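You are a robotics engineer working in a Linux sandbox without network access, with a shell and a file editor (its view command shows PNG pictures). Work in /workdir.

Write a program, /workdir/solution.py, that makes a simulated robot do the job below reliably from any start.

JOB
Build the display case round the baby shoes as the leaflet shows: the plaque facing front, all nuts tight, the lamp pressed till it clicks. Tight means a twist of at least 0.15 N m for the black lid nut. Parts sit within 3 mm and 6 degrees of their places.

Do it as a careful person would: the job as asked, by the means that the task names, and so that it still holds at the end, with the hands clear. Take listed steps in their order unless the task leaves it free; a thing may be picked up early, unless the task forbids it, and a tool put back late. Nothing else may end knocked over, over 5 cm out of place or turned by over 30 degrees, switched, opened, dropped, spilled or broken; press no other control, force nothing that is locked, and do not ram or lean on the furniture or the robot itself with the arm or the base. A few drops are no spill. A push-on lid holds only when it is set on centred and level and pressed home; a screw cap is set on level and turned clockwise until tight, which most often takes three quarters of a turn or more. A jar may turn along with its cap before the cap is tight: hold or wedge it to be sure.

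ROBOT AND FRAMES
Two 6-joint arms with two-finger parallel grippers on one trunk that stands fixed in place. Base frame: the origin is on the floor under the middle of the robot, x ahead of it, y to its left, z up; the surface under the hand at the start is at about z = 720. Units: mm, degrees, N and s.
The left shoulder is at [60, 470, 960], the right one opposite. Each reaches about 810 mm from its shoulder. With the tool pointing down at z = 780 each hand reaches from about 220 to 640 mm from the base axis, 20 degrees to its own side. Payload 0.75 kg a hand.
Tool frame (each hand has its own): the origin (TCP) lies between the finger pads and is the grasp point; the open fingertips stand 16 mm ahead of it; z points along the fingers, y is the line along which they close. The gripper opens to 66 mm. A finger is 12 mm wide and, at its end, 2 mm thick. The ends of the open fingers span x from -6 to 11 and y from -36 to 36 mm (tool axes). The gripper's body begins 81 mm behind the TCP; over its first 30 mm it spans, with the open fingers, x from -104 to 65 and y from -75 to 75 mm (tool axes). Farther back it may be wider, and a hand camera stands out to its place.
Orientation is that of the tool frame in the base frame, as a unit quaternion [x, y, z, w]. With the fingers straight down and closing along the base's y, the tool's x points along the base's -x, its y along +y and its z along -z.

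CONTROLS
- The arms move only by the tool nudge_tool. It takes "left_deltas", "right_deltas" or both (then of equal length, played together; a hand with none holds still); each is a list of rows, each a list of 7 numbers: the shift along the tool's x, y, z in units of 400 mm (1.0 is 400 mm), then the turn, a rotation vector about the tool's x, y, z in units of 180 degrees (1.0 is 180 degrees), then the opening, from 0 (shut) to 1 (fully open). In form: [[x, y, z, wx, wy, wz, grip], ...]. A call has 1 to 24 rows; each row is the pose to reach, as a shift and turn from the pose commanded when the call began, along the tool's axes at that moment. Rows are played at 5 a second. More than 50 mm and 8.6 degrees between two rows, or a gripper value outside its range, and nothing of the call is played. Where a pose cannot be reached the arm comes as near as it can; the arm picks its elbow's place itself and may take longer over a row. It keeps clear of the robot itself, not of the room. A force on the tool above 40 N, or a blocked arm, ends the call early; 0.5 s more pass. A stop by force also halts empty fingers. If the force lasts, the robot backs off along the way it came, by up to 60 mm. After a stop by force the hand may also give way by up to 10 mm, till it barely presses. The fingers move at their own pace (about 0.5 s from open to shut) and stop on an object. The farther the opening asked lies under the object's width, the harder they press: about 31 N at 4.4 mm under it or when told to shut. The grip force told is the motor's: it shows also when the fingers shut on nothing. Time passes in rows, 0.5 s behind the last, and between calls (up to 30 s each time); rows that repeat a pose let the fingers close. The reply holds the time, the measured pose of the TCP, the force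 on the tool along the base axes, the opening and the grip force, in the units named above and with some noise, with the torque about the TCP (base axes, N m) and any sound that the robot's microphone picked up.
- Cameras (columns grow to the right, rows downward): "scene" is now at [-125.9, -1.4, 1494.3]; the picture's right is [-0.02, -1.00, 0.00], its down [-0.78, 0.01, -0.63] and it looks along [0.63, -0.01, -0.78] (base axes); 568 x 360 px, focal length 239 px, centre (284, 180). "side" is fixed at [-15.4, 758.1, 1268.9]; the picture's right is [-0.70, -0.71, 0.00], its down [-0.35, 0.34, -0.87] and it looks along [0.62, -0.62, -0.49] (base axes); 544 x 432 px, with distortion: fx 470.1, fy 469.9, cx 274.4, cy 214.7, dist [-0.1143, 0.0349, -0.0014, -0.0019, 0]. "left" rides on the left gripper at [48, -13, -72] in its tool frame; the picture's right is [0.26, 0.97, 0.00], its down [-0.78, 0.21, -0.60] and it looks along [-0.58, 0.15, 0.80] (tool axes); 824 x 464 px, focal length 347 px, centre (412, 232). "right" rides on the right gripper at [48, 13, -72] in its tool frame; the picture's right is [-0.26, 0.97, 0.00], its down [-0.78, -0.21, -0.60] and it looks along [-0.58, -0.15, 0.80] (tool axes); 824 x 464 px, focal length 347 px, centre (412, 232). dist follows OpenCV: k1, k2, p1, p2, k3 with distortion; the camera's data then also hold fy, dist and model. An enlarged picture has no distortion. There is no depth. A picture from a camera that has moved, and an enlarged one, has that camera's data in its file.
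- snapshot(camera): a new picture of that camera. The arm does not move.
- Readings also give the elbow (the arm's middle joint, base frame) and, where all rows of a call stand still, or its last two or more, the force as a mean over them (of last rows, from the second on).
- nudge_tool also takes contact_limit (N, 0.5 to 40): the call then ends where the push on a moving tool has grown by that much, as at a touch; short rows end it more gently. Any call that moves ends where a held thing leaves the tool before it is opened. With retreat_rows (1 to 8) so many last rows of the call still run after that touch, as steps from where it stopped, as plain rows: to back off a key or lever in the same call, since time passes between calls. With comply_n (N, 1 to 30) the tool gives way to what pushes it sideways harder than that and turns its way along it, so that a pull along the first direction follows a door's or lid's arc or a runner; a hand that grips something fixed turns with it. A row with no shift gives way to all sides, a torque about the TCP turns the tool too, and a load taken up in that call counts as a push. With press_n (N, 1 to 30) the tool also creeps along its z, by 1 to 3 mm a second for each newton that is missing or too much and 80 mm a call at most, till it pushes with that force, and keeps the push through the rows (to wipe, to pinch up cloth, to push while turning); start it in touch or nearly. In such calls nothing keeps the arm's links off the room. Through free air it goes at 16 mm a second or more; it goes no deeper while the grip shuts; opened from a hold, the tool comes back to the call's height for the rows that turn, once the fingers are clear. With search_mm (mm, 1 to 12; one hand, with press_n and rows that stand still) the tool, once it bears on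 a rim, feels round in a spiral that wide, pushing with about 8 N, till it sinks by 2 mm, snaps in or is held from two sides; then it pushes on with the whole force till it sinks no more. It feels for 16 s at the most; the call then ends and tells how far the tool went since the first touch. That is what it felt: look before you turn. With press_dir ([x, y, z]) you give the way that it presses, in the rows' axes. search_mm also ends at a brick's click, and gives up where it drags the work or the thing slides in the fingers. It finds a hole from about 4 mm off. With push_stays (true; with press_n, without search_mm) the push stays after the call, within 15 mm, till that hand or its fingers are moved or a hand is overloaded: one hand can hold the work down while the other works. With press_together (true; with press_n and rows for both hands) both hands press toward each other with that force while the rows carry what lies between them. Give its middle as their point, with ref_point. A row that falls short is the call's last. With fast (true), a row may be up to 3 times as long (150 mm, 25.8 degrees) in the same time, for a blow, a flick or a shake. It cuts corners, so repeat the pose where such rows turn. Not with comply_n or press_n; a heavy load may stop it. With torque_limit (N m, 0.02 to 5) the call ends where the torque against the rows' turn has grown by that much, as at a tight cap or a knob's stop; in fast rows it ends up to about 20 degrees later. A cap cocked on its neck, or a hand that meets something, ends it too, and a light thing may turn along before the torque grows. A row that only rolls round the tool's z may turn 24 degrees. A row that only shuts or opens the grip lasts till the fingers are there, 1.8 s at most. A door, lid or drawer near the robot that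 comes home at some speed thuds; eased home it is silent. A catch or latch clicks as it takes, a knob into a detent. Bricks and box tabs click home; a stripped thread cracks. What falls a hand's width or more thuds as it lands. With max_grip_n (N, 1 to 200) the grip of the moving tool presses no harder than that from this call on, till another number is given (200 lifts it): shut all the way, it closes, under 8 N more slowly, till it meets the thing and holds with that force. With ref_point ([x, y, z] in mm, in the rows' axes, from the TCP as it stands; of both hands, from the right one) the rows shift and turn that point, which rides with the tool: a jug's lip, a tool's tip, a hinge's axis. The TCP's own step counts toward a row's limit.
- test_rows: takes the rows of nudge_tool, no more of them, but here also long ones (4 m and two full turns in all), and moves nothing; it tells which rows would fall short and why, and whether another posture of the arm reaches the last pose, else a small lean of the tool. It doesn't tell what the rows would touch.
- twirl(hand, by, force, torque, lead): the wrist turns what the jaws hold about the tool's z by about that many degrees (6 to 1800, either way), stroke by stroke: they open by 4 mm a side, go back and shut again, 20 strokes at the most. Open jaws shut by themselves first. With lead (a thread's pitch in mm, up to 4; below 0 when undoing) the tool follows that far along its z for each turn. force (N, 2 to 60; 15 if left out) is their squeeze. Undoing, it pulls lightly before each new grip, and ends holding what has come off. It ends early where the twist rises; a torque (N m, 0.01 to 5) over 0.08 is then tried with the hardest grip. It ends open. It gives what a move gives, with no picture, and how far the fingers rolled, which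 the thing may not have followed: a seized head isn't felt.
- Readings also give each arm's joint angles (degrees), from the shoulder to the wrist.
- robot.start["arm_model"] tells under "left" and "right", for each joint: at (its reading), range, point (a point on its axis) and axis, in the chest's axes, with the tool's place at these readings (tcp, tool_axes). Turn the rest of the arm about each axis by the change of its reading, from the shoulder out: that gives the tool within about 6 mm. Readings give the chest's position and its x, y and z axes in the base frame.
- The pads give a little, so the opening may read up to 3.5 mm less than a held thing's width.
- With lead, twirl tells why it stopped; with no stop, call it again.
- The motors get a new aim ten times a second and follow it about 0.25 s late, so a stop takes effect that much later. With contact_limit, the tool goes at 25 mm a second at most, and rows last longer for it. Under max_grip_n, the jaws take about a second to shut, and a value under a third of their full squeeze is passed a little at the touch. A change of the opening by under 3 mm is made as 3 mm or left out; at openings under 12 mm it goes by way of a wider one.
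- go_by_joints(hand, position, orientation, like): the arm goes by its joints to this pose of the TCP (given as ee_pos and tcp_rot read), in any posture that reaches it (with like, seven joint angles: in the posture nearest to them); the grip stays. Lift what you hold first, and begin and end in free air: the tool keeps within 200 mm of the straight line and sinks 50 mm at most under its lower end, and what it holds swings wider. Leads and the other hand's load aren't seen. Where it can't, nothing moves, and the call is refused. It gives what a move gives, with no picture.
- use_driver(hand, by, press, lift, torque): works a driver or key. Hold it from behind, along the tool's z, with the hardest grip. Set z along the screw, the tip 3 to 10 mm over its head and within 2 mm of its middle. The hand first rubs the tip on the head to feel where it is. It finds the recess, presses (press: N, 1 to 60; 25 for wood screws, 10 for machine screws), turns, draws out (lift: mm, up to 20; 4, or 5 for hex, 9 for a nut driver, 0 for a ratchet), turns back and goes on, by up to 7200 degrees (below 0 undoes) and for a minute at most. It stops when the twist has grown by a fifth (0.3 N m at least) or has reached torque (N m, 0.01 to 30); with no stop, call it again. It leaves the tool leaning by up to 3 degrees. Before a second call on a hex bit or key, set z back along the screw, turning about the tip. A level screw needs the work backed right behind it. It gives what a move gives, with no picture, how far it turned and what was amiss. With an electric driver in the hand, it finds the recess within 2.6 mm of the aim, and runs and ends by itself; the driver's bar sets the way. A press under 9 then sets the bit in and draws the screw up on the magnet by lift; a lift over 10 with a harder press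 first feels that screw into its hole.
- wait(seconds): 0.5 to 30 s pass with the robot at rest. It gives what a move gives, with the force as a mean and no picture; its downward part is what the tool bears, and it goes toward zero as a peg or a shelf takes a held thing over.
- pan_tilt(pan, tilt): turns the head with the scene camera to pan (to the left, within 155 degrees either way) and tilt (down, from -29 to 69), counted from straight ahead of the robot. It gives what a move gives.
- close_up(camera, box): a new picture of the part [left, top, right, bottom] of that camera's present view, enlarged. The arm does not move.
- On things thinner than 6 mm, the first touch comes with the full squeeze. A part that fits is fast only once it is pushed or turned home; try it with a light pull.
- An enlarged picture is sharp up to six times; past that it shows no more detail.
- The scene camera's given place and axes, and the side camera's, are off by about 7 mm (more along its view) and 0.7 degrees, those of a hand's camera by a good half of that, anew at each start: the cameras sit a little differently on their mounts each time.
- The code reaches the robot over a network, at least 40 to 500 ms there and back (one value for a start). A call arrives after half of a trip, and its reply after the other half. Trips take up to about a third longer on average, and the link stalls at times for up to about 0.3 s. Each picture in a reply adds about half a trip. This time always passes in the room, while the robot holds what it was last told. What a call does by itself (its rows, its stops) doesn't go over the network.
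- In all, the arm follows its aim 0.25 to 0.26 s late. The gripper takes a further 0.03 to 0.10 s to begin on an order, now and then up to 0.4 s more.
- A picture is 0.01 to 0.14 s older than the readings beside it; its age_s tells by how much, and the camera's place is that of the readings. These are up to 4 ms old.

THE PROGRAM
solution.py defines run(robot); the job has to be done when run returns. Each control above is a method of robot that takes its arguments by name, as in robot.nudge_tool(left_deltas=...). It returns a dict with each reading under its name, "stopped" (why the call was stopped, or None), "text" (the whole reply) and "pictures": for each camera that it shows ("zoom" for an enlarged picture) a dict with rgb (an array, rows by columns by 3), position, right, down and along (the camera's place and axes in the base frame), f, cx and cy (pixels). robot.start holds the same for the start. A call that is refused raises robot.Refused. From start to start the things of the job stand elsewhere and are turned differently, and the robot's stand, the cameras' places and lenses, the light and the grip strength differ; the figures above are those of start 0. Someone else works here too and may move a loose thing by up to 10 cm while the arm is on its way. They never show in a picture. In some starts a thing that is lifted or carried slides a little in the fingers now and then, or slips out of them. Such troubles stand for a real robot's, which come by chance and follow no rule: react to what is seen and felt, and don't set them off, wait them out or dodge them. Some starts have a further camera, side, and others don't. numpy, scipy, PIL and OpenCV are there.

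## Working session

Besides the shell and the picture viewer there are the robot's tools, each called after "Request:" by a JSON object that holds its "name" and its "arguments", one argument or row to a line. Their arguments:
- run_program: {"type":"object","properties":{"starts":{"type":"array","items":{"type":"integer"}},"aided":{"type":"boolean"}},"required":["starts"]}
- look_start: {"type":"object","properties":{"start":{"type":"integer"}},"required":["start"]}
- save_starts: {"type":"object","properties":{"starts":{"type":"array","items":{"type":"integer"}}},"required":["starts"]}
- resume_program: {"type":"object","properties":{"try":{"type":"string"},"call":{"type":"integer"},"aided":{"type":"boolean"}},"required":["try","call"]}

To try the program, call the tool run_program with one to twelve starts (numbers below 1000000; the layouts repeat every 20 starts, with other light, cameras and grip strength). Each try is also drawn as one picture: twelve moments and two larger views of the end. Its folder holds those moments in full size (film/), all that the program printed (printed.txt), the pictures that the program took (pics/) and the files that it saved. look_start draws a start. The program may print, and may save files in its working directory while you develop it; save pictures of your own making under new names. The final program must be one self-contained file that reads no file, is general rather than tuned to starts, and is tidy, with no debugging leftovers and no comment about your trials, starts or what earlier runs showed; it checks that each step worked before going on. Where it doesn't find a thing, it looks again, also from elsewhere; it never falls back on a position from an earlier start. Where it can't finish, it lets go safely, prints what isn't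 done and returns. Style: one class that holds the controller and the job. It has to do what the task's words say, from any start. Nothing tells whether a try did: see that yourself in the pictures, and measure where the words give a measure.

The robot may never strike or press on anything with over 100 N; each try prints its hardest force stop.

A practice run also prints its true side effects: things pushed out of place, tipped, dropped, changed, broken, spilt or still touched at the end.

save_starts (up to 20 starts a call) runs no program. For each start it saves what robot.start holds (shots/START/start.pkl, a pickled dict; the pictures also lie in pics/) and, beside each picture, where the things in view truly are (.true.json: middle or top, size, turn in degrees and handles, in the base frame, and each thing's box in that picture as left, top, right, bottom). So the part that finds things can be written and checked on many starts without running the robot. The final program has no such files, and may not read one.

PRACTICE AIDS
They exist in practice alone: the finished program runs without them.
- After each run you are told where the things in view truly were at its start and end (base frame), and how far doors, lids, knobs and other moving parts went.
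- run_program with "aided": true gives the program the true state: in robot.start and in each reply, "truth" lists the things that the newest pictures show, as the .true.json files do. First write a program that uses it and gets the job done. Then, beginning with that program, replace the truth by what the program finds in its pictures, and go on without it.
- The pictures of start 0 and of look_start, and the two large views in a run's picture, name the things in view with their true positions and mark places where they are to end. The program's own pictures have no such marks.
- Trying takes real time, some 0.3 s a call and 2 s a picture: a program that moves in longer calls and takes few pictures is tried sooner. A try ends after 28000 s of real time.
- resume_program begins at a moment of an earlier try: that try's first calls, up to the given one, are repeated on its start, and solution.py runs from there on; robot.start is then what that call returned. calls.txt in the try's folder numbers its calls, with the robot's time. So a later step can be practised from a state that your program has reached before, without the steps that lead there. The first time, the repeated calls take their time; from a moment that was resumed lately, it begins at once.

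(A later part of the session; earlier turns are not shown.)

```bash
cd /workdir && cat src/a_geom.py src/b_edges.py src/c_arm.py src/d_views.py
```

```text
"""Builds the display case round the baby shoes.

Every part, arm joint and camera is a node of one tree of frames. A Kalman filter corrects these frames
whenever a thing's edge model is fitted to a picture, and the last millimetres are found by touch.
"""
import functools
import itertools
from types import SimpleNamespace as Record

import cv2
import numpy as np
from scipy.spatial import ConvexHull
from scipy.spatial.transform import Rotation

X, Y, Z = np.eye(3)
DEG = np.pi / 180


# ---------------------------------------------------------------- frames

def frame(position=(0, 0, 0), turn=None):
    """A 4x4 pose from a position and a rotation matrix or rotation vector."""
    pose = np.eye(4)
    pose[:3, 3] = position
    if turn is not None:
        turn = np.asarray(turn, float)
        pose[:3, :3] = turn if turn.ndim == 2 else cv2.Rodrigues(turn)[0]
    return pose


def shift(x=0.0, y=0.0, z=0.0):
    return frame((x, y, z))


def spin(axis, degrees):
    return frame(turn=np.asarray(axis) * degrees * DEG)


def inverse(pose):
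    back = pose[:3, :3].T
    return frame(-back @ pose[:3, 3], back)


def apply(pose, points):
    return np.asarray(points, float) @ pose[:3, :3].T + pose[:3, 3]


def nudged(pose, step):
    """The pose shifted by step[:3] (mm) and turned by step[3:] (degrees) in its own axes."""
    return pose @ frame(step[:3], np.asarray(step[3:]) * DEG)


def step_between(a, b):
    """The step with which nudged() leads from pose a to pose b."""
    change = inverse(a) @ b
    return np.r_[change[:3, 3], Rotation.from_matrix(change[:3, :3]).as_rotvec() / DEG]


def carried_over(pose):
    """The matrix that turns a small step of this pose into the same motion of the frame it is given in."""
    (x, y, z), turn = pose[:3, 3] * DEG, pose[:3, :3]
    rates = np.zeros((6, 6))
    rates[:3, :3] = rates[3:, 3:] = turn
    rates[:3, 3:] = np.array([[0, -z, y], [z, 0, -x], [-y, x, 0]]) @ turn
    return rates


def unit(vector):
    vector = np.asarray(vector, float)
    return vector / np.maximum(np.linalg.norm(vector, axis=-1, keepdims=True), 1e-9)


def angle_between(a, b):
    return np.arccos(np.clip(unit(a) @ unit(b), -1, 1)) / DEG


def yaw_of(pose):
    return np.arctan2(pose[1, 0] - pose[0, 1], pose[0, 0] + pose[1, 1]) / DEG


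def node(parent, pose, **more):
    """A frame in the tree: pose is given in the parent's frame, and a joint may turn the frame on from there."""
    return Record(parent=parent, pose=pose, turn=np.eye(4), slot=None, **more)


def where(item):
    return np.eye(4) if item is None else where(item.parent) @ item.pose @ item.turn


def chain(item):
    """The nodes from the root to this one, each with its pose before its joint."""
    if item is None:
        return []
    above = chain(item.parent)
    return above + [(item, above[-1][1] @ item.parent.turn @ item.pose if above else item.pose)]


# ---------------------------------------------------------------- solids

NOTHING = np.zeros((0, 8, 3))


def wedge(foot, head):
    """The eight corners of a solid between two level rectangles, each given as (x, x, y, y, z)."""
    return np.array([[[x, y, level[4]] for level in (foot, head) for y in level[2:4] for x in level[:2]]], float)


def block(size, x=0.0, y=0.0, low=0.0):
    """A box that stands on the height low."""
    plan = (x - size[0] / 2, x + size[0] / 2, y - size[1] / 2, y + size[1] / 2)
    return wedge(plan + (low,), plan + (low + size[2],))


def face_normals(solids):
    faces = np.array([[0, 2, 6, 4], [0, 1, 5, 4], [0, 1, 3, 2], [1, 3, 7, 5], [2, 3, 7, 6], [4, 5, 7, 6]])
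    corners = solids[:, faces]
    return unit(np.cross(corners[:, :, 2] - corners[:, :, 0], corners[:, :, 3] - corners[:, :, 1]))


def clearance(some, others, most=15.0):
    """The least gap between two sets of solids (below 0 where they overlap), or most if it is wider."""
    apart = np.maximum(some.min(1)[:, None] - others.max(1), others.min(1) - some.max(1)[:, None]).max(2)
    first, second = np.nonzero(apart < most)
    if len(first) == 0:
        return most
    a, b = face_normals(some)[first], face_normals(others)[second]
    skew = unit(np.cross(a[:, :, None], b[:, None, :3]).reshape(len(a), -1, 3))
    axes = np.concatenate([a, b, skew], 1).transpose(0, 2, 1)
    along_a, along_b = some[first] @ axes, others[second] @ axes
    gaps = np.maximum(along_a.min(1) - along_b.max(1), along_b.min(1) - along_a.max(1))
    return min(most, np.where(np.linalg.norm(axes, axis=1) > 0.5, gaps, -np.inf).max(1).min())


def hidden(points, solids):
    """Which points the solids hide from an eye at the origin."""
    if len(solids) == 0 or len(points) == 0:
        return np.zeros(len(points), bool)
    normals = face_normals(solids)
    extents = solids @ normals.transpose(0, 2, 1)
    along = (points - 0.8 * unit(points)) @ normals.reshape(-1, 3).T
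    along = np.where(np.abs(along) < 1e-9, 1e-9, along).reshape(len(points), -1, 6)
    first, second = extents.min(1) / along, extents.max(1) / along
    enter, leave = np.minimum(first, second).max(2), np.maximum(first, second).min(2)
    return np.any((enter < leave) & (enter < 1) & (enter > 0), 1)


# ---------------------------------------------------------------- edge models

# How a thing's colour differs from its surroundings; ANY where that is not known.
ANY, BRIGHT, DARK = np.zeros(3), np.ones(3) / 3 ** 0.5, -np.ones(3) / 3 ** 0.5
REDDISH, YELLOWISH, GREENISH = np.array([[1.2, -1.2, 0.0], [0.8, 0.4, -1.2], [-1.1, 0.2, -0.1]])
SHARP, SMOOTH, ALWAYS = range(3)


def edges(starts, ends, face_a, face_b, tone=ANY, kind=SHARP, crease=BRIGHT, weight=1.0):
    """Rows of: start, end, the two faces' normals, outline tone, tone of face a against b, kind, weight."""
    columns = [np.broadcast_to(np.asarray(c, float), (len(starts), 3))
               for c in (starts, ends, face_a, face_b, tone, crease)]
    return np.hstack(columns + [np.tile([kind, weight], (len(starts), 1))])


def rectangle(length, width, x=0.0, y=0.0):
    return np.array([[1, 1], [-1, 1], [-1, -1], [1, -1]]) * [length / 2, width / 2] + [x, y]


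def circle(radius, x=0.0, y=0.0, sides=24):
    angles = np.arange(sides) * 2 * np.pi / sides
    return np.c_[np.cos(angles), np.sin(angles)] * radius + [x, y]


def loop(outline, z):
    """The corners of an anticlockwise outline, the corners after them, and the sides' outward normals."""
    corners = np.c_[outline, np.full(len(outline), float(z))]
    following = np.roll(corners, -1, 0)
    return corners, following, unit(np.cross(following - corners, Z))


def prism(outline, low, high, tone=ANY, clear=False, weight=1.0):
    top, top_next, normals = loop(outline, high)
    foot, foot_next, _ = loop(outline, low)
    kind = ALWAYS if clear else SHARP
    upright = SMOOTH if len(outline) > 16 else kind
    return np.vstack([edges(top, top_next, Z, normals, tone, kind, ANY if clear else BRIGHT, weight),
                      edges(foot, foot_next, -Z, normals, tone, kind, ANY, weight),
                      edges(foot, top, normals, np.roll(normals, 1, 0), tone, upright, ANY, weight)])


def rim(outline, z, tone=ANY, weight=1.0):
    """The upper edge of a hole or recess."""
    corners, following, normals = loop(outline, z)
    return edges(corners, following, Z, -normals, tone, weight=weight)


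def border(points, facing, tone, weight=1.0):
    """A line on a surface that faces that way; what lies to the line's left has the tone."""
    points = np.asarray(points, float)
    outward = unit(np.cross(np.diff(points, axis=0), facing))
    return edges(points[:-1], points[1:], facing, unit(facing + 0.01 * outward), tone, SHARP, tone, weight)


def patch(outline, z, tone, weight=1.0):
    """The border of a level patch of colour."""
    corners = loop(outline, z)[0]
    return border(np.vstack([corners, corners[:1]]), Z, tone, weight)


def rounded(points, tone):
    """The outline of a smooth body that is stretched over the points."""
    hull = ConvexHull(points)
    pairs = [(face, other, [k for k in corners if k in hull.simplices[other]])
             for face, corners in enumerate(hull.simplices) for other in hull.neighbors[face] if face < other]
    faces, others, ends = (np.array(column) for column in zip(*pairs))
    return edges(points[ends[:, 0]], points[ends[:, 1]], hull.equations[faces, :3], hull.equations[others, :3], tone, SMOOTH)


def project(view, points):
    """Pixels of points given in the camera's frame."""
    return points[..., :2] / np.maximum(points[..., 2:], 1.0) * view.f + view.centre


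def visible_samples(view, model, pose, solids, spacing, whole=False):
    """Points along the model's visible edges; its pose and the solids are given in the camera's frame.

    With whole, those outside the picture are kept too.
    """
    eye = inverse(pose)[:3, 3]
    middle = (model[:, :3] + model[:, 3:6]) / 2
    front_a = np.sum(unit(eye - middle) * model[:, 6:9], 1) > 0
    front_b = np.sum(unit(eye - middle) * model[:, 9:12], 1) > 0
    kind = model[:, 18]
    shown = (kind == ALWAYS) | (front_a != front_b) | (front_a & (kind == SHARP))
    model, crease = model[shown], (front_a & front_b)[shown]
    ends = apply(pose, model[:, :6].reshape(-1, 2, 3))
    length = np.linalg.norm(np.diff(project(view, ends), axis=1)[:, 0], axis=1)
    length = np.where(ends[..., 2].min(1) < 10, 800, np.minimum(length, 3000))
    counts = np.maximum(np.round(length / spacing), length > spacing / 4).astype(int)
    index = np.repeat(np.arange(len(model)), counts)
    along = (np.arange(len(index)) - np.repeat(np.cumsum(counts) - counts, counts) + 0.5) / counts[index]
    rows, crease = model[index], crease[index, None]
    direction = unit(rows[:, 3:6] - rows[:, :3])
    points = rows[:, :3] + (rows[:, 3:6] - rows[:, :3]) * along[:, None]
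    seen = apply(pose, points)
    pixels = project(view, seen)
    tangents = unit(project(view, apply(pose, points + 0.1 * direction)) - pixels)
    normals = tangents[:, ::-1] * [-1, 1]
    within_a = np.cross(direction, rows[:, 6:9])
    within_a *= -np.sign(np.sum(within_a * rows[:, 9:12], 1, keepdims=True))
    inward = np.where(crease & within_a.any(1, keepdims=True), within_a, -unit(rows[:, 6:9] + rows[:, 9:12]))
    normals *= np.sign(np.sum((project(view, apply(pose, points + 0.1 * inward)) - pixels) * normals, 1, keepdims=True))
    height, width = view.image.shape[:2]
    keep = (seen[:, 2] > 10) & (whole | np.all((pixels > 3) & (pixels < [width - 4, height - 4]), 1))
    keep[keep] = ~hidden(seen[keep], solids)
    share = np.minimum(length[index] / counts[index] / spacing, 1.0)
    return Record(points=points[keep], pixels=pixels[keep], normals=normals[keep], row=np.flatnonzero(shown)[index][keep],
                  tones=np.where(crease, rows[:, 15:18], rows[:, 12:15])[keep], weights=(rows[:, 19] * share)[keep],
                  span=np.minimum(length[index] / counts[index], spacing)[keep])


def edge_candidates(view, samples, reach, faint, keep=4):
    """For each sample the offsets along its normal of the nearby picture edges, and their worth (0 to 1)."""
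    stride = 1.0 if reach > 12 else 0.5
    offsets = np.arange(-reach - 2, reach + 2.01, stride)
    tangents = samples.normals[:, ::-1] * [-1, 1] * samples.span[:, None]
    profile = 0.0
    for along in (-0.4, -0.2, 0.0, 0.2, 0.4):
        grid = (samples.pixels + along * tangents)[:, None] + samples.normals[:, None] * offsets[None, :, None]
        profile = profile + cv2.remap(view.image, grid.astype(np.float32), None, cv2.INTER_LINEAR,
                                      borderMode=cv2.BORDER_REPLICATE).astype(np.float32) / 5
    profile = cv2.GaussianBlur(profile, (0, 1), max(0.7, reach / 25) / stride)
    slope = np.gradient(profile, stride, axis=1)
    signed = np.einsum('ijk,ik->ij', slope, samples.tones)
    strength = np.where(samples.tones.any(1)[:, None], signed, np.linalg.norm(slope, axis=2))
    before, here, after = strength[:, :-2], strength[:, 1:-1], strength[:, 2:]
    peaks = np.where((here > before) & (here >= after), np.maximum(here, 0), 0)
    best = np.argsort(-peaks, 1)[:, :keep]
    before, here, after, peaks = (np.take_along_axis(a, best, 1) for a in (before, here, after, peaks))
    refined = np.clip(0.5 * (before - after) / np.minimum(before - 2 * here + after, -1e-6), -0.5, 0.5)
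    worth = peaks ** 2 / (peaks ** 2 + faint ** 2)
    return offsets[1:-1][best] + refined * stride, worth * np.sqrt(peaks / np.maximum(peaks[:, :1], 1e-6))


def fit_edges(view, model, start, doubt, solids, faint, tries=1500):
    """Lays an edge model onto a picture. start is its expected pose in the camera's frame, doubt that pose's covariance.

    Returns the step from start, its covariance, and how much of the model's visible edges lies on edges of the picture.
    """
    root, random = np.linalg.cholesky(doubt), np.random.default_rng(0)
    x, spread = np.zeros(6), np.eye(6)
    fit = Record(step=np.zeros(6), doubt=doubt, pose=start, match=0.0, support=0.0, shown=0.0)
    size = np.ptp(model[:, :3], axis=0).max() * view.f / max(np.linalg.norm(start[:3, 3]), 100)
    for _ in range(6):
        samples = visible_samples(view, model, fit.pose, solids, np.clip(size / 14, 4, 12))
        if len(samples.points) < 4:
            break
        seen, weights = apply(fit.pose, samples.points), samples.weights
        across = np.c_[samples.normals, -np.sum(samples.normals * seen[:, :2], 1) / seen[:, 2]] * view.f / seen[:, 2:]
        across = across @ fit.pose[:3, :3]
        slopes = np.c_[across @ fit.pose[:3, :3].T @ start[:3, :3], np.cross(samples.points, across) * DEG] @ root
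        sigma = np.sqrt(np.percentile(np.sum(slopes @ spread * slopes, 1), 75))
        reach = float(np.clip(np.ceil(2.5 * sigma), 4, 90))
        offsets, worth = edge_candidates(view, samples, reach, faint, 4 if reach < 20 else 8)

        def agreement(steps, width, some=slice(None)):
            gaps = ((steps @ slopes[some].T)[..., None] - offsets[some]).astype(np.float32)
            return worth[some] * np.exp(gaps ** 2 * np.float32(-0.5 / width ** 2))

        def merit(steps, width, some=slice(None)):
            near = agreement(steps, width, some).max(-1)
            return near @ weights[some] * (weights.sum() / weights[some].sum()) - 0.5 * np.sum((x + steps) ** 2, -1)

        def settle(step, width, last):
            while True:
                for _ in range(3):
                    near = agreement(step, width)
                    near = near / (near.sum(1, keepdims=True) + 0.15) * weights[:, None] / width ** 2
                    information = slopes.T * near.sum(1) @ slopes + np.eye(6)
                    step = np.linalg.solve(information, slopes.T @ np.sum(near * offsets, 1) - x)
                if width <= last:
                    return step, information
                width = max(last, width * 0.6)

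        last, seeds = max(0.7, reach / 20), np.zeros((1, 6))
        if reach > 5:
            draws = random.multivariate_normal(np.zeros(6), spread, tries)
            some = random.permutation(len(slopes))[:100]
            seeds = np.vstack([seeds, draws[np.argsort(-merit(draws, reach / 7, some))[:6]]])
        step, information = max((settle(seed, max(reach / 6, 1.2), last) for seed in seeds), key=lambda s: merit(s[0], last * 1.3))
        x, left = x + step, np.linalg.inv(information)
        support = agreement(step, 1.0).max(1) @ weights
        fit = Record(step=root @ x, doubt=root @ left @ root.T, pose=nudged(start, root @ x), surprise=x @ x,
                     match=support / weights.sum(), support=support, shown=weights.sum())
        if reach <= 5 and np.percentile(np.abs(slopes @ step), 90) < 1.0:
            break
        spread = spread / 12 + left if reach > 14 else left
    return fit


# ---------------------------------------------------------------- arm and gripper

UPPER_ARM, FOREARM, WRIST_TO_TCP, REACH = np.array([60.0, 0.0, 300.0]), 300.0, 199.7, 594.0
LINKS = [shift(), shift(), frame(UPPER_ARM), shift(z=200), shift(z=FOREARM - 200), shift(z=70), shift(z=WRIST_TO_TCP - 70)]
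JOINT_AXES = [Z, Y, Y, Z, Y, Z]
JOINT_RANGES = np.array([[-170, 170], [-100, 67], [25, 165], [-165, 165], [12, 121], [-168, 168]])
# How far each joint's seat, and last the tool's, may lie from its drawing (mm and degrees).
SEAT_ERRORS = np.array([[12, 12, 6, 0.4, 0.4, 2.5], [1, 1, 1, 0.2, 1.2, 0.2], [0.6, 0.6, 1, 0.2, 1.2, 0.2],
                        [0.7, 0.7, 0.7, 0.2, 0.3, 3.0], [0.7, 0.7, 0.7, 0.2, 2.5, 0.2], [0.7, 0.7, 0.5, 0.2, 0.2, 3.5],
                        [0.6, 0.6, 0.6, 0.3, 0.3, 0.3]])
# What is left of the tool's error beyond these, and changes from one posture to the next.
POSTURE_ERROR = np.array([0.7, 0.7, 0.7, 0.2, 0.2, 0.2])
# How far friction lets each joint trail its aim (degrees).
FRICTION_BAND = np.array([0.24, 0.65, 0.42, 0.13, 0.08, 0.24])
# How firmly each joint's motor holds its aim (N m a degree).
STIFFNESS = np.array([1.2, 4.1, 3.9, 1.0, 2.4, 0.25])
DOWN, OPEN = spin(Y, 180), 66.0
PAD = np.array([3.5, 0.0, 11.0])
HAND_BODY = np.vstack([wedge((-33, 33, -76, 76, -112), (-33, 33, -76, 76, -80)),
                       wedge((-106, 0, -26, 26, -172), (-106, 0, -26, 26, -100)),
                       wedge((-35, 35, -32, 32, -235), (-35, 35, -32, 32, -112))])


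def forward(shoulder, joints):
    """The tool's pose, as the arm reads it, at these joint angles (degrees)."""
    pose = frame(shoulder)
    for link, axis, angle in zip(LINKS, JOINT_AXES, joints):
        pose = pose @ link @ spin(axis, angle)
    return pose @ LINKS[6]


def wrist_of(pose):
    return pose[..., :3, 3] - pose[..., :3, 2] * WRIST_TO_TCP


def backward(shoulder, pose):
    """The joint angles, elbow up, for one tool pose or many; beyond reach the arm is stretched towards it."""
    x, y, z = (wrist_of(pose) - shoulder).T
    upper, crank = np.linalg.norm(UPPER_ARM), np.arctan2(UPPER_ARM[0], UPPER_ARM[2])
    bend = np.arccos(np.clip((x * x + y * y + z * z - upper ** 2 - FOREARM ** 2) / (2 * upper * FOREARM), -1, 1))
    heading = np.arctan2(y, x)
    lean = np.arctan2(np.hypot(x, y), z) - np.arctan2(FOREARM * np.sin(bend), upper + FOREARM * np.cos(bend))
    forearm = Rotation.from_euler('ZY', np.array([heading, lean + bend]).T).as_matrix()
    rest = np.swapaxes(forearm, -1, -2) @ pose[..., :3, :3]
    return np.array([heading, lean - crank, bend + crank, np.arctan2(rest[..., 1, 2], rest[..., 0, 2]),
                     np.arccos(np.clip(rest[..., 2, 2], -1, 1)), np.arctan2(rest[..., 2, 1], -rest[..., 2, 0])]).T / DEG


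def sag(joints):
    """How far the arm's weight bends each joint (degrees)."""
    upper, fore, twist, wrist = np.array([joints[1] + 11.3, joints[1] + joints[2], joints[3], joints[4]]) * DEG
    hand = np.sin(fore) * np.cos(wrist) + np.cos(fore) * np.sin(wrist) * np.cos(twist)
    beyond_elbow = np.sin(fore) + 0.3 * hand
    return np.array([0, 0.65 * (np.sin(upper) + beyond_elbow), 0.63 * beyond_elbow, 0, 0.23 * hand, 0])


def hand_solids(gap, side):
    """The gripper at this opening, in the tool's frame; side is where its camera sits along y."""
    inner, middle = gap / 2, 13 * side
    finger = np.vstack([wedge((-21.5, 21.5, inner + 3, inner + 25, -40), (-2.5, 10, inner, inner + 2, 16.3)),
                        wedge((-24, 24, inner + 4, inner + 25, -80), (-29, 29, inner + 3, inner + 25.5, -40))])
    camera = wedge((33, 69, middle - 13, middle + 13, -98), (43, 69, middle - 13, middle + 13, -67))
    return np.vstack([finger, finger * [1, -1, 1], camera, HAND_BODY])


def finger_edges(gap):
    """The fingers' outline as the hand's camera sees it."""
    rows = []
    for side in (1, -1):
        corners = np.array([[7.5, 0.04, 16.1], [-1.04, -0.11, 16.1], [9.1, 0.32, 16.1], [20.43, 24.84, -40], [-20.88, 5.37, -40]])
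        near, far, outer, outer_root, far_root = (corners + [0, gap / 2, 0]) * [1, side, 1]
        for start, end, first, last, facing in ((outer, outer_root, 0.03, 0.7, side), (far, far_root, 0.03, 0.9, -side),
                                                (near, far, 0.1, 0.9, -side)):
            rows.append(edges([start + (end - start) * first], [start + (end - start) * last], facing * Y, facing * Y, DARK, ALWAYS, DARK))
    return np.vstack(rows)


# ---------------------------------------------------------------- pictures

def as_view(picture):
    left, _, right = np.linalg.svd(np.array([picture['right'], picture['down'], picture['along']], float).T)
    return Record(image=picture['rgb'], f=picture['f'], centre=np.array([picture['cx'], picture['cy']]) - 0.5,
                  pose=frame(picture['position'], left @ right))


def pixels_of(view, points):
    return project(view, apply(inverse(view.pose), points))


def mosaic(whole, tiles):
    """One finer picture, made from a camera's whole view and enlarged parts of it."""
    def lens(view):
        return np.array([[view.f, 0, view.centre[0]], [0, view.f, view.centre[1]], [0, 0, 1]]) @ view.pose[:3, :3].T

    zoom = tiles[0].f / whole.f
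    fine = Record(f=tiles[0].f, centre=(whole.centre + 0.5) * zoom - 0.5, pose=whole.pose)
    size = tuple(int(side * zoom) for side in whole.image.shape[1::-1])
    coarse = cv2.warpPerspective(whole.image, lens(fine) @ np.linalg.inv(lens(whole)), size, flags=cv2.INTER_CUBIC)
    fine.image = coarse.copy()
    for tile in tiles:
        warp = lens(fine) @ np.linalg.inv(lens(tile))
        part = cv2.warpPerspective(tile.image, warp, size, flags=cv2.INTER_CUBIC, borderMode=cv2.BORDER_REPLICATE)
        inside = cv2.warpPerspective(np.ones(tile.image.shape[:2], np.uint8), warp, size, flags=cv2.INTER_NEAREST) > 0
        fine.image[inside] = np.clip(part[inside] * (coarse[inside].mean(0) / part[inside].mean(0)), 0, 255)
    return fine


def edge_map(view, scale):
    """The view shrunk by this scale, with the direction of each pixel's colour slope in place of its colour."""
    small = cv2.resize(view.image, None, fx=scale, fy=scale, interpolation=cv2.INTER_AREA)
    small = cv2.GaussianBlur(np.log(small.astype(np.float32) + 20), (0, 0), 0.8)
    slopes = np.dstack([cv2.Sobel(small, cv2.CV_32F, *order, scale=1 / 8) for order in ((1, 0), (0, 1))])
    slopes /= np.sqrt(np.sum(slopes ** 2, 2, keepdims=True) + 0.04 ** 2)
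    return Record(image=slopes, f=view.f * scale, centre=(view.centre + 0.5) * scale - 0.5, pose=view.pose)


def likely_poses(view, model, grain, area, height, yaws, count, taken=NOTHING):
    """Upright poses at which the model's edges meet the picture's, best first.

    They lie within area (least and greatest x and y), but not where the solids taken stand.
    """
    low, high = np.array(area, float)
    distance = np.linalg.norm(np.r_[(low + high) / 2, height] - view.pose[:3, 3])
    slopes = edge_map(view, min(1.0, distance / view.f / grain * 1.5))
    to_camera, limit = inverse(view.pose), np.array(slopes.image.shape[1::-1]) - 1
    cells = np.ceil((high - low) / (distance / 3)).astype(int)
    size = (high - low) / cells
    offsets = np.array(np.meshgrid(*[np.arange(-side / 2, side / 2, grain) for side in size], [0.0])).reshape(3, -1).T
    moves = (offsets @ to_camera[:3, :3].T).astype(np.float32)
    extent = np.ptp(model[:, :3], axis=0).max() * slopes.f / distance
    random, found = np.random.default_rng(0), []
    for cell in np.ndindex(*cells):
        middle, free = low + size * (np.array(cell) + 0.5), np.ones(len(moves), bool)
        for corner, sides in zip(taken[:, 0, :2], taken[:, 1:3, :2] - taken[:, :1, :2]):
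            shares = (middle + offsets[:, :2] - corner) @ np.linalg.pinv(sides)
            free &= np.any((shares < 0) | (shares > 1), 1)
        for yaw in yaws:
            pose = shift(*middle, height) @ spin(Z, yaw)
            samples = visible_samples(slopes, model, to_camera @ pose, NOTHING, max(extent / 20, 1.5), whole=True)
            tones = np.where(samples.tones.any(1, keepdims=True), unit(samples.tones), BRIGHT)
            wanted = (samples.normals[:, :, None] * tones[:, None]).reshape(-1, 6).astype(np.float32)
            points = apply(to_camera @ pose, samples.points).astype(np.float32)
            chosen, order = np.flatnonzero(free), random.permutation(len(points))
            for some, keep in ((order[:14], len(moves) // 25 + 1), (order, 10 * count)):
                pixels = np.clip(np.rint(project(slopes, points[some] + moves[chosen, None])), 0, limit).astype(int)
                answer = np.einsum('ijk,jk->ij', slopes.image[pixels[..., 1], pixels[..., 0]], wanted[some])
                answer = np.where(samples.tones[some].any(1), answer, np.abs(answer) - 0.1)
                score = answer @ samples.weights[some] / max(samples.weights[some].sum(), 1e-6)
                best = np.argsort(-score)[:keep]
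                chosen, score = chosen[best], score[best]
            found.append(np.c_[score, middle + offsets[chosen, :2], np.full(len(score), yaw)])
    found, poses = np.vstack(found), []
    while len(poses) < count and len(found):
        _, x, y, yaw = found[found[:, 0].argmax()]
        poses.append(shift(x, y, height) @ spin(Z, yaw))
        found = found[np.hypot(found[:, 1] - x, found[:, 2] - y) > 4 * grain]
    return poses
```

```bash
cd /workdir && cat src/e_parts.py src/f_filter.py
```

```text
# ---------------------------------------------------------------- the kit

TABLE, MAT_HEIGHT, BASE_HEIGHT, MAT_SIZE = 720.0, 10.0, 22.0, np.array([291.0, 829.5])
RODS = [(70, -105), (70, 105), (-70, -105), (-70, 105)]
ROD_TOP, POST_TOP, LID_THICKNESS, RING_TOP = 92.0, 76.5, 5.0, 17.0
MIRROR = np.array([1, -1, 1])


def kind(name, model, solids, period, grain=2.5, **more):
    """A kind of thing. Its frame lies in the middle of its foot, and it looks the same after a turn by period.

    stand is what it is delivered in, raised its foot's height over the mat there, and faint the least contrast of its edges.
    holds are the points where the pads may take it, turns the directions of the hand round it, width what they then span.
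    """
    usual = dict(stand=None, stand_solids=NOTHING, raised=0.0, faint=4.0, clear=False, tumbles=False, good=0.45,
                 turns=(0, 180), steepest=55, grasps=None, feet=[(0, 0, 0)], play=0.7)
    return Record(name=name, model=model, solids=np.vstack(solids), period=period, grain=grain, **{**usual, **more})


def base_kind():
    """The base's frame lies in the middle of its top. Its hollows are kept by their middles, since parts come to cover them."""
    side = np.array([[0, -45.0], [17.1, -33.6], [24.1, -16.2], [27.05, 10.9], [20.1, 75.6], [15.6, 86.2], [0, 96.7]])
    sole = np.vstack([side, side[-2:0:-1] * [-1, 1]])
    hollows = {(x, 26): rim(sole + [x, 0], 0, DARK) for x in (32, -32)}
    hollows[28, -71], hollows[-36, -71] = rim(rectangle(25.6, 25.6, 28, -71), 0), rim(rectangle(5.2, 41.2, -36, -71), 0, BRIGHT)
    body = [prism(rectangle(170, 240), -BASE_HEIGHT, 0, REDDISH)[:8]]
    for x, y in RODS:
        hollows[x, y] = np.vstack([rim(rectangle(21.2, 21.2, x, y), 0), prism(circle(2.7, x, y), 5, 76)[48:]])
        body.append(prism(circle(3, x, y), 79, 90)[48:])
    solids = [block((170, 240, BASE_HEIGHT), low=-BASE_HEIGHT)] + [block((3.5, 3.5, ROD_TOP), x, y) for x, y in RODS]
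    return kind('base', np.vstack(body + list(hollows.values())), solids, 360, 6.0, raised=BASE_HEIGHT, body=body, hollows=hollows)


def shoe_kind():
    skin = np.array([[-64, 0, 10], [-62, 11, 12], [-51, 18.5, 13], [-23, 19.3, 9], [25.7, 23.8, 11], [41, 22.1, 12],
                     [53.5, 17.2, 13], [62.3, 8.8, 16], [65.1, 0, 16.5], [-63.1, 0, 45.5], [-59.7, 8.2, 45.2], [-50, 15, 39.4],
                     [-24.7, 15.8, 37.4], [-8.5, 14.3, 40.7], [39, 18.5, 23.6], [54.3, 10.8, 23.6]])
    collar = np.array([[-14.8, 0, 44.6], [-11.9, 10.1, 43.3], [-23.1, 12.8, 37.8], [-36.1, 13.2, 35.4], [-49.1, 11.2, 40.5],
                       [-56.9, 6, 44.4], [-59.5, 0, 45]])
    badge = np.array([[-15.5, 19.1, 12.9], [9, 21.6, 13.6], [14.3, 20.7, 25.6], [16.8, 15.1, 33.1], [-7, 14.7, 41.2],
                      [-14.1, 19.7, 20.5], [-15.5, 19.1, 12.9]])
    outward = unit([0, 1, 0.3])
    model = [rounded(np.vstack([skin, skin[skin[:, 1] > 0] * MIRROR]), BRIGHT),
             border(np.vstack([collar, (collar * MIRROR)[-2::-1]]), Z, DARK),
             border(badge[::-1], outward, DARK), border(badge * MIRROR, outward * MIRROR, DARK)]
    solids = [block((128, 45, 23)), wedge((-64, 40, -21, 21, 23), (-63, -5, -14, 14, 45))]
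    return kind('shoe', np.vstack(model), solids, 360, 4.0, holds=[(x, 0, 14) for x in (0, -15, 15, -30, 30)], width=43.0, good=0.35,
                feet=[(60, 0, 0), (-60, 0, 0)], play=1.5)


def post_kind():
    quarter = np.array([(10, 2.75), (10, 10), (2.75, 10), (2.75, 5.8), (-2.75, 5.8)])
    outline = np.vstack([quarter @ np.linalg.matrix_power([[0, 1], [-1, 0]], k) for k in range(4)])
    model = [prism(outline, 0, 81, weight=2.5)[:20], rim(circle(3.6, sides=12), 81, BRIGHT, 2.5), prism(rectangle(20, 20), 0, 81)[4:]]
    for out in (X, Y, -X, -Y):
        for across in (2.75, -2.75):
            ends = 10 * out + across * np.cross(Z, out) + np.outer([0, 81], Z)
            model.append(border(ends[::int(np.sign(across))], out, DARK))
    return kind('post', np.vstack(model), [block((20, 20, 81))], 90, 2.0, holds=[(0, 0, 55), (0, 0, 70)],
                turns=range(0, 360, 45), width=20.0)


def pane_kind(name, length, tone):
    clear = not tone.any()
    blocks = [(x, y) for y in (-6, 6) for x in (-45, 45)]
    rack = np.vstack([prism(rectangle(13, 8, x, y), 0, 17, YELLOWISH)[:4] for x, y in blocks])
    holds = [(x, 0, 57) for x in (0, -15, 15, -30, 30, -45, 45, -60, 60) if abs(x) < length / 2 - 15]
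    return kind(name, prism(rectangle(length, 4), 0, 75, tone, clear), [block((length, 4, 75))], 180, 3.0 if clear else 5.0,
                stand=rack if clear else None, stand_solids=np.vstack([block((13, 8, 17), x, y) for x, y in blocks]),
                faint=2.0 if clear else 4.0, clear=clear, good=0.3 if clear else 0.45, holds=holds, width=4.0)


def lid_kind():
    ring = [prism(circle(23.9, sides=32), LID_THICKNESS, RING_TOP, BRIGHT, weight=2.0)[:32],
            rim(circle(19.4, sides=32), RING_TOP, BRIGHT, 2.0)]
    plate = [prism(rectangle(170, 240), 0, LID_THICKNESS, ANY, True)[:8]]
    holes = [patch(circle(4.2, x, y, 12), z, ANY) for x, y in RODS for z in (0, LID_THICKNESS)]
    return kind('lid', np.vstack(ring + plate + holes), [block((170, 240, LID_THICKNESS)), block((40, 40, RING_TOP))], 180, 2.0,
                faint=2.0, clear=True, good=0.3, raised=12.0, mark=np.vstack(ring), holds=[(0, 0, 12.5)], turns=range(0, 360, 15),
                width=47.8, steepest=35, feet=[(x, y, 0) for x, y in RODS], play=1.1)


BASE, SHOE, POST, LID = base_kind(), shoe_kind(), post_kind(), lid_kind()
MAT = kind('mat', patch(rectangle(*MAT_SIZE), 0, -YELLOWISH), [block((*MAT_SIZE, MAT_HEIGHT), low=-MAT_HEIGHT)], 180, good=0.3)
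SHORT_PANE, LONG_PANE = pane_kind('short pane', 127, ANY), pane_kind('long pane', 197, ANY)
PANEL = pane_kind('green panel', 197, GREENISH)
PLAQUE = kind('plaque', prism(rectangle(40, 4), 0, 32, YELLOWISH), [block((40, 4, 32))], 360, 2.0,
              stand=prism(rectangle(54, 24), 0, 8, YELLOWISH)[:8], stand_solids=block((54, 24, 8)), holds=[(x, 0, 21) for x in (0, -10, 10)], width=4.0)
CUBE = kind('cube', prism(rectangle(24, 24), 0, 24, REDDISH), [block((24, 24, 24))], 90, holds=[(0, 0, 17)],
            turns=range(0, 360, 90), width=24.0, tumbles=True)
NUT = kind('nut', np.vstack([prism(circle(10.6), 0, 11, DARK), rim(circle(3.2, sides=12), 11, BRIGHT)]), [block((19, 19, 11))], 0,
           holds=[(0, 0, 7.5)], turns=range(0, 360, 15), width=21.2, tumbles=True)
LAMP = kind('lamp', np.vstack([prism(circle(19.1), 0, 21, BRIGHT), patch(circle(6, sides=12), 23.3, DARK, 2.0)]),
            [block((34, 34, 23.3))], 0, 3.0, holds=[(0, 0, 17)], turns=range(0, 360, 15), width=38.2, tumbles=True)
KIT = [(SHOE, 2), (PANEL, 1), (LID, 1), (POST, 4), (LONG_PANE, 1), (SHORT_PANE, 2), (PLAQUE, 1), (LAMP, 1), (NUT, 4), (CUBE, 1)]
TABLE_TOP = block((2000, 3000, 30), 1190, low=TABLE - 30)
LEAFLET = wedge((205, 400, -400, 400, -30), (330, 400, -400, 400, 240))


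def place(sort, x, y, z, yaw, *mouths):
    """Where a part belongs in the base's frame; at the heights mouths over that seat it has to find an opening."""
    seats = np.array([shift(x, y, z) @ spin(Z, yaw + turn) for turn in range(0, 360, sort.period or 15)])
    return Record(kind=sort, seats=seats, mouths=mouths, depth=max(mouths, default=0), guides=[], thing=None)


def leaflet_steps():
    """The places to be filled, step by step; a place's guides are those whose parts form its opening."""
    posts = [place(POST, x, y, -4.5, 0, ROD_TOP + 4.5, 4.5) for x, y in RODS]
    panes = [place(sort, x, y, 0, yaw, POST_TOP) for sort, x, y, yaw in
             ((PANEL, 70, 0, 90), (SHORT_PANE, 0, 105, 0), (SHORT_PANE, 0, -105, 0), (LONG_PANE, -70, 0, 90))]
    for pane in panes:
        pane.guides = sorted(posts, key=lambda post: np.linalg.norm(post.seats[0, :2, 3] - pane.seats[0, :2, 3]))[:2]
    lid, roof = place(LID, 0, 0, POST_TOP, 0, ROD_TOP - POST_TOP), POST_TOP + LID_THICKNESS
    lamp = place(LAMP, 0, 0, roof, 0, RING_TOP - LID_THICKNESS)
    lamp.guides = [lid]
    return [[place(SHOE, x, 26, -4, -90, 4) for x in (32, -32)],
            [place(PLAQUE, -36, -71, -8, -90, 8), place(CUBE, 28, -71, -8, 0, 8)],
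            posts, panes, [lid], [place(NUT, x, y, roof, 0, ROD_TOP - roof) for x, y in RODS], [lamp]]


def grasps_of(sort):
    """The tool poses, in the thing's frame, at which the hand may take it, and what speaks against each."""
    if sort.grasps is not None:
        return sort.grasps
    poses, costs = [], []
    for hold, turn, tilt in itertools.product(np.array(sort.holds, float), sort.turns, range(-sort.steepest, sort.steepest + 1, 5)):
        rise = 5.3 * np.cos(tilt * DEG) + 6.5 * np.sin(abs(tilt) * DEG) - 5.3
        poses.append(frame(hold + rise * Z) @ spin(Z, turn) @ spin(Y, -tilt) @ DOWN @ frame(-PAD))
        costs.append((tilt / 28) ** 2 + max(tilt, 0) / 40 + np.sum((hold - sort.holds[0]) ** 2) / 700
                     + 2.0 * (sort is POST and turn % 90 > 0))
    sort.grasps = np.array(poses), np.array(costs)
    return sort.grasps


# ---------------------------------------------------------------- the robot at work

class DisplayCase:
    """The controller and the job."""

    def __init__(self, robot):
        self.robot = robot
        self.nodes, self.doubt = [], np.zeros((0, 0))
        self.things, self.stands = [], []
        self.base = self.mat = self.head = None
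        self.arms = [self.new_arm('left', 1), self.new_arm('right', -1)]
        self.steps = leaflet_steps()

    def new_arm(self, name, side):
        arm = Record(name=name, side=side, shoulder=np.array([60.0, 470.0 * side, 960.0]), seats=[], joints=None, held=None,
                     command=None, in_step=False, parked_next=False, opening=OPEN, trim=np.zeros((2, 6)), parked=False, calibrated=False)
        for link, errors in zip([frame(arm.shoulder)] + LINKS[1:], SEAT_ERRORS):
            arm.seats.append(self.admit(node(arm.seats[-1] if arm.seats else None, link), errors))
        arm.tool = self.admit(node(arm.seats[-1], shift()), POSTURE_ERROR)
        arm.grip = self.admit(node(arm.tool, frame(PAD)), np.zeros(6))
        self.take_readings(arm, self.robot.start)
        mount = inverse(forward(arm.shoulder, arm.joints)) @ as_view(self.robot.start['pictures'][name]).pose
        arm.camera = self.admit(node(arm.tool, mount, name=name), [3, 3, 4, 0.4, 0.4, 0.4])
        return arm

    # ------------------------------------------------------------ the filter

    def admit(self, item, errors):
        """Takes a node into the filter, or starts it anew, with these standard errors."""
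        if item.slot is None:
            item.slot = slice(len(self.doubt), len(self.doubt) + 6)
            self.nodes.append(item)
            self.doubt = np.pad(self.doubt, (0, 6))
        self.doubt[item.slot] = self.doubt[:, item.slot] = 0
        self.loosen(item, errors)
        return item

    def loosen(self, item, errors):
        self.doubt[item.slot, item.slot] += np.diag(np.square(errors))

    def slopes(self, camera, thing):
        """How the thing's pose, as the camera sees it, follows the errors of all nodes."""
        slopes, to_thing = np.zeros((6, len(self.doubt))), inverse(where(thing))
        for sign, end in ((1, thing), (-1, camera)):
            for item, pose in chain(end):
                if item.slot is not None:
                    slopes[:, item.slot] += sign * carried_over(to_thing @ pose)
        return slopes

    def sight(self, view, thing, model=None):
        """Fits a thing to a picture, starting from what the filter expects."""
        sort, to_camera = thing.kind, inverse(where(view.camera))
        model = sort.model if model is None else model
        start, slopes = to_camera @ where(thing), self.slopes(view.camera, thing)
        roughness, ray = 0.35 / np.ptp(model[:, :3], axis=0).max(), inverse(start)[:3, 3]
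        prior = slopes @ self.doubt @ slopes.T + np.diag([0.15] * 3 + [roughness / DEG] * 3) ** 2
        prior[:3, :3] += np.outer(ray, ray) * roughness ** 2
        solids = np.vstack([self.obstacles(thing, opaque=True)]
                           + [self.arm_solids(arm, arm.camera is not view.camera) for arm in self.arms if thing.parent is not arm.tool])
        fit = fit_edges(view, model, start, prior, apply(to_camera, solids), sort.faint)
        fit.slopes, fit.prior, fit.good = slopes, prior, fit.match > sort.good and fit.support > 8
        return fit

    def gain(self, fit):
        return self.doubt @ fit.slopes.T @ np.linalg.inv(fit.prior)

    def believe(self, fit):
        gain = self.gain(fit)
        change = gain @ fit.step
        self.doubt += np.diag((0.03 * change) ** 2) - gain @ (fit.prior - fit.doubt) @ gain.T
        self.doubt = (self.doubt + self.doubt.T) / 2
        for item in self.nodes:
            item.pose = nudged(item.pose, change[item.slot])

    def observe(self, view, thing, loose=None, errors=None, model=None):
        """Corrects the filter by a thing in a picture; tells whether it was there.

        The node loose may have shifted by about errors, which is believed only where it fits the picture clearly better.
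        """
        fit = self.sight(view, thing, model)
        if loose is not None and fit.match < 0.8:
            before = self.doubt.copy()
            self.loosen(loose, errors)
            other = self.sight(view, thing, model)
            if other.good and other.support > 1.15 * fit.support + 3:
                fit = other
            else:
                self.doubt = before
        if fit.good:
            self.believe(fit)
        return fit.good

    # ------------------------------------------------------------ what stands in the room

    def obstacles(self, without=None, opaque=False):
        """The solids of all things but one; with opaque only those that can hide something."""
        solids = [NOTHING]
        for thing in self.things:
            if thing is not without and not (opaque and (thing.kind.clear or thing is self.mat)):
                solids.append(apply(where(thing), thing.kind.solids))
        if not opaque:
            solids += self.stands + [TABLE_TOP, apply(where(self.base), LEAFLET)]
        return np.vstack(solids)

    def arm_solids(self, arm, whole):
        solids = apply(where(arm.tool), hand_solids(arm.gap, -arm.side))
        forearm = apply(where(arm.seats[2]), block((70, 70, FOREARM + 60), low=-30))
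        return np.vstack([solids, forearm]) if whole else solids[:4]

    def snapshot(self, camera, box=None):
        reply = self.robot.snapshot(camera=camera.name) if box is None else self.robot.close_up(camera=camera.name, box=box)
        view = as_view(reply['pictures'][camera.name if box is None else 'zoom'])
        view.camera = camera
        return view

    def overview(self):
        """A fine picture of the whole table from the head, with the arms out of the way."""
        for arm in self.arms:
            self.park(arm)
        if self.head is None:
            self.robot.pan_tilt(pan=0, tilt=52)
        whole = self.snapshot(self.head or node(None, shift(), name='scene'))
        if self.head is None:
            whole.camera.pose, whole.camera.view = whole.pose, whole
            self.head = self.admit(whole.camera, [7, 7, 10, 0.7, 0.7, 0.7])
        size = np.array(whole.image.shape[1::-1], float)
        tile = size * whole.f / 1000
        corners = np.clip(pixels_of(whole, [[215, 640, TABLE], [215, -640, TABLE], [720, 0, TABLE + 90]]), 1, size - 1)
        low, high = corners.min(0), corners.max(0)
        starts = [np.linspace(low[k], high[k] - tile[k], int(np.ceil((high[k] - low[k]) / tile[k]))) for k in (0, 1)]
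        view = mosaic(whole, [self.snapshot(self.head, np.r_[corner, corner + tile].tolist()) for corner in itertools.product(*starts)])
        view.camera = self.head
        return view

    def close_up(self, *things):
        """The head's enlarged picture of these things."""
        head = self.head.view
        head.pose = where(self.head)
        pixels = pixels_of(head, np.vstack([apply(where(thing), thing.kind.solids) for thing in things]).reshape(-1, 3))
        size = np.array(head.image.shape[1::-1], float)
        tile = size * np.clip(np.max((np.ptp(pixels, axis=0) + 6) / size), 1 / 6, 1)
        corner = np.clip((pixels.min(0) + pixels.max(0) - tile) / 2, 0, size - tile)
        return self.snapshot(self.head, np.r_[corner, corner + tile].tolist())

    def stances(self, sort, pose, eye):
        """How a thing may truly stand that looks from the eye as if it stood upright on the mat at this pose."""
        half = sort.solids[..., 2].max() / 2
        middle, mat = pose[:3, 3] + half * Z, where(self.mat)

        def at_height(height, turn):
            return frame(eye + (middle - eye) * (height - eye[2]) / (middle[2] - eye[2]), turn[:3, :3]) @ shift(z=-half)

        spot = apply(inverse(mat), middle)[:2]
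        margins = MAT_SIZE / 2 - np.abs(spot)
        levels = [level for level, possible in ((MAT_HEIGHT, margins.min() > -8), (0, margins.min() < -4)) if possible]
        poses = [at_height(TABLE + level + sort.raised + half, pose @ spin(Z, turn))
                 for level in levels for turn in (range(0, 180, 12) if sort is LID else [0])]
        stances = [(pose, [5, 5, 0.4, 0.3, 0.3, 4]) for pose in poses]
        if sort.tumbles and -sort.width - 6 < margins.min() < 10:
            rim_axis = np.cross(Z, mat[:3, margins.argmin()]) * np.sign(spot[margins.argmin()])
            for lean, upright in itertools.product((20, 38), (pose, mat)):
                height = TABLE + sort.width / 2 * np.sin(lean * DEG) + half * np.cos(lean * DEG)
                stances.append((at_height(height, spin(rim_axis, lean) @ upright), [4, 4, 2, 7, 7, 7]))
        return stances

    def find(self, view, things, area):
        """Looks for loose things of one kind in a picture; returns those it did not find."""
        sort, missing = things[0].kind, list(things)
        model = sort.model if sort.stand is None else np.vstack([sort.model, sort.stand])
        mark = sort.mark if sort is LID else sort.stand if sort.clear else model
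        period = {'lid': 0, 'plaque': 180}.get(sort.name, sort.period)
        stride = min(15.0, 2.4 * sort.grain / np.ptp(mark[:, :2], axis=0).max() / DEG)
        square, every = np.arange(0, max(period, 1), 90), np.arange(0, max(period, 1), stride)
        view.pose, height = where(view.camera), TABLE + MAT_HEIGHT + sort.raised
        self.things = [other for other in self.things if not any(other is thing for thing in things)]
        for thing in things:
            thing.parent = None
        for yaws in [every] if len(every) < 8 else [square, every]:
            options, trial = [], missing[0]
            for pose in likely_poses(view, mark, sort.grain, area, height, yaws + yaw_of(where(self.base)),
                                     2 * len(missing) + (4 if sort.width > 30 else 10), self.standing()):
                for trial.pose, errors in self.stances(sort, pose, view.pose[:3, 3]):
                    if self.has_room(trial):
                        fit = self.sight(view, self.admit(trial, errors), model)
                        options.append((fit.match, nudged(trial.pose, self.gain(fit)[trial.slot] @ fit.step), errors))
            for match, pose, errors in sorted(options, key=lambda option: -option[0]):
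                facing_away = sort is PLAQUE and (inverse(pose) @ view.pose)[1, 3] > 0
                missing[0].pose = pose @ spin(Z, 180 * facing_away)
                fit = self.sight(view, self.admit(missing[0], errors), model) if match > 0.55 and self.has_room(missing[0]) else None
                if fit is not None and fit.match > 0.55:
                    self.believe(fit)
                    self.things.append(missing.pop(0))
                    if not missing:
                        return []
        return missing

    def standing(self):
        solids = [apply(where(thing), thing.kind.solids) for thing in self.things if thing is not self.mat]
        return np.vstack(solids + [apply(where(self.base), LEAFLET)])

    def has_room(self, thing):
        """Whether a thing could stand there beside those that are known."""
        return clearance(apply(where(thing), thing.kind.solids), self.standing()) > 0

    def survey(self):
        """Finds the base, the mat and all parts."""
        view = self.overview()
        self.base, fits = node(None, shift(), kind=BASE), []
        for pose in likely_poses(view, BASE.model, BASE.grain, [(250, -350), (700, 350)], TABLE + MAT_HEIGHT + BASE_HEIGHT,
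                                 np.arange(0, 360, 6), 3):
            self.base.pose = pose
            fits.append((self.sight(view, self.admit(self.base, [8, 8, 0.1, 0.03, 0.03, 4])), pose))
        fit, self.base.pose = max(fits, key=lambda entry: entry[0].match)
        if not fit.good:
            raise RuntimeError('the base is not in sight')
        self.believe(fit)
        self.things.append(self.base)
        self.mat = self.admit(node(None, where(self.base) @ shift(33.5, 0, -BASE_HEIGHT), kind=MAT), [6, 6, 0.1, 0.03, 0.03, 1])
        self.observe(view, self.mat)
        self.things.append(self.mat)
        corners = apply(where(self.mat), MAT.solids[0])[:, :2]
        self.area = [np.maximum(corners.min(0) - [45, 110], [195, -680]), corners.max(0) + [40, 110]]
        self.lost = []
        for sort, count in KIT:
            self.lost += self.find(view, [node(None, shift(), kind=sort) for _ in range(count)], self.area)
        self.stands = [apply(where(thing), thing.kind.stand_solids) for thing in self.things]
```

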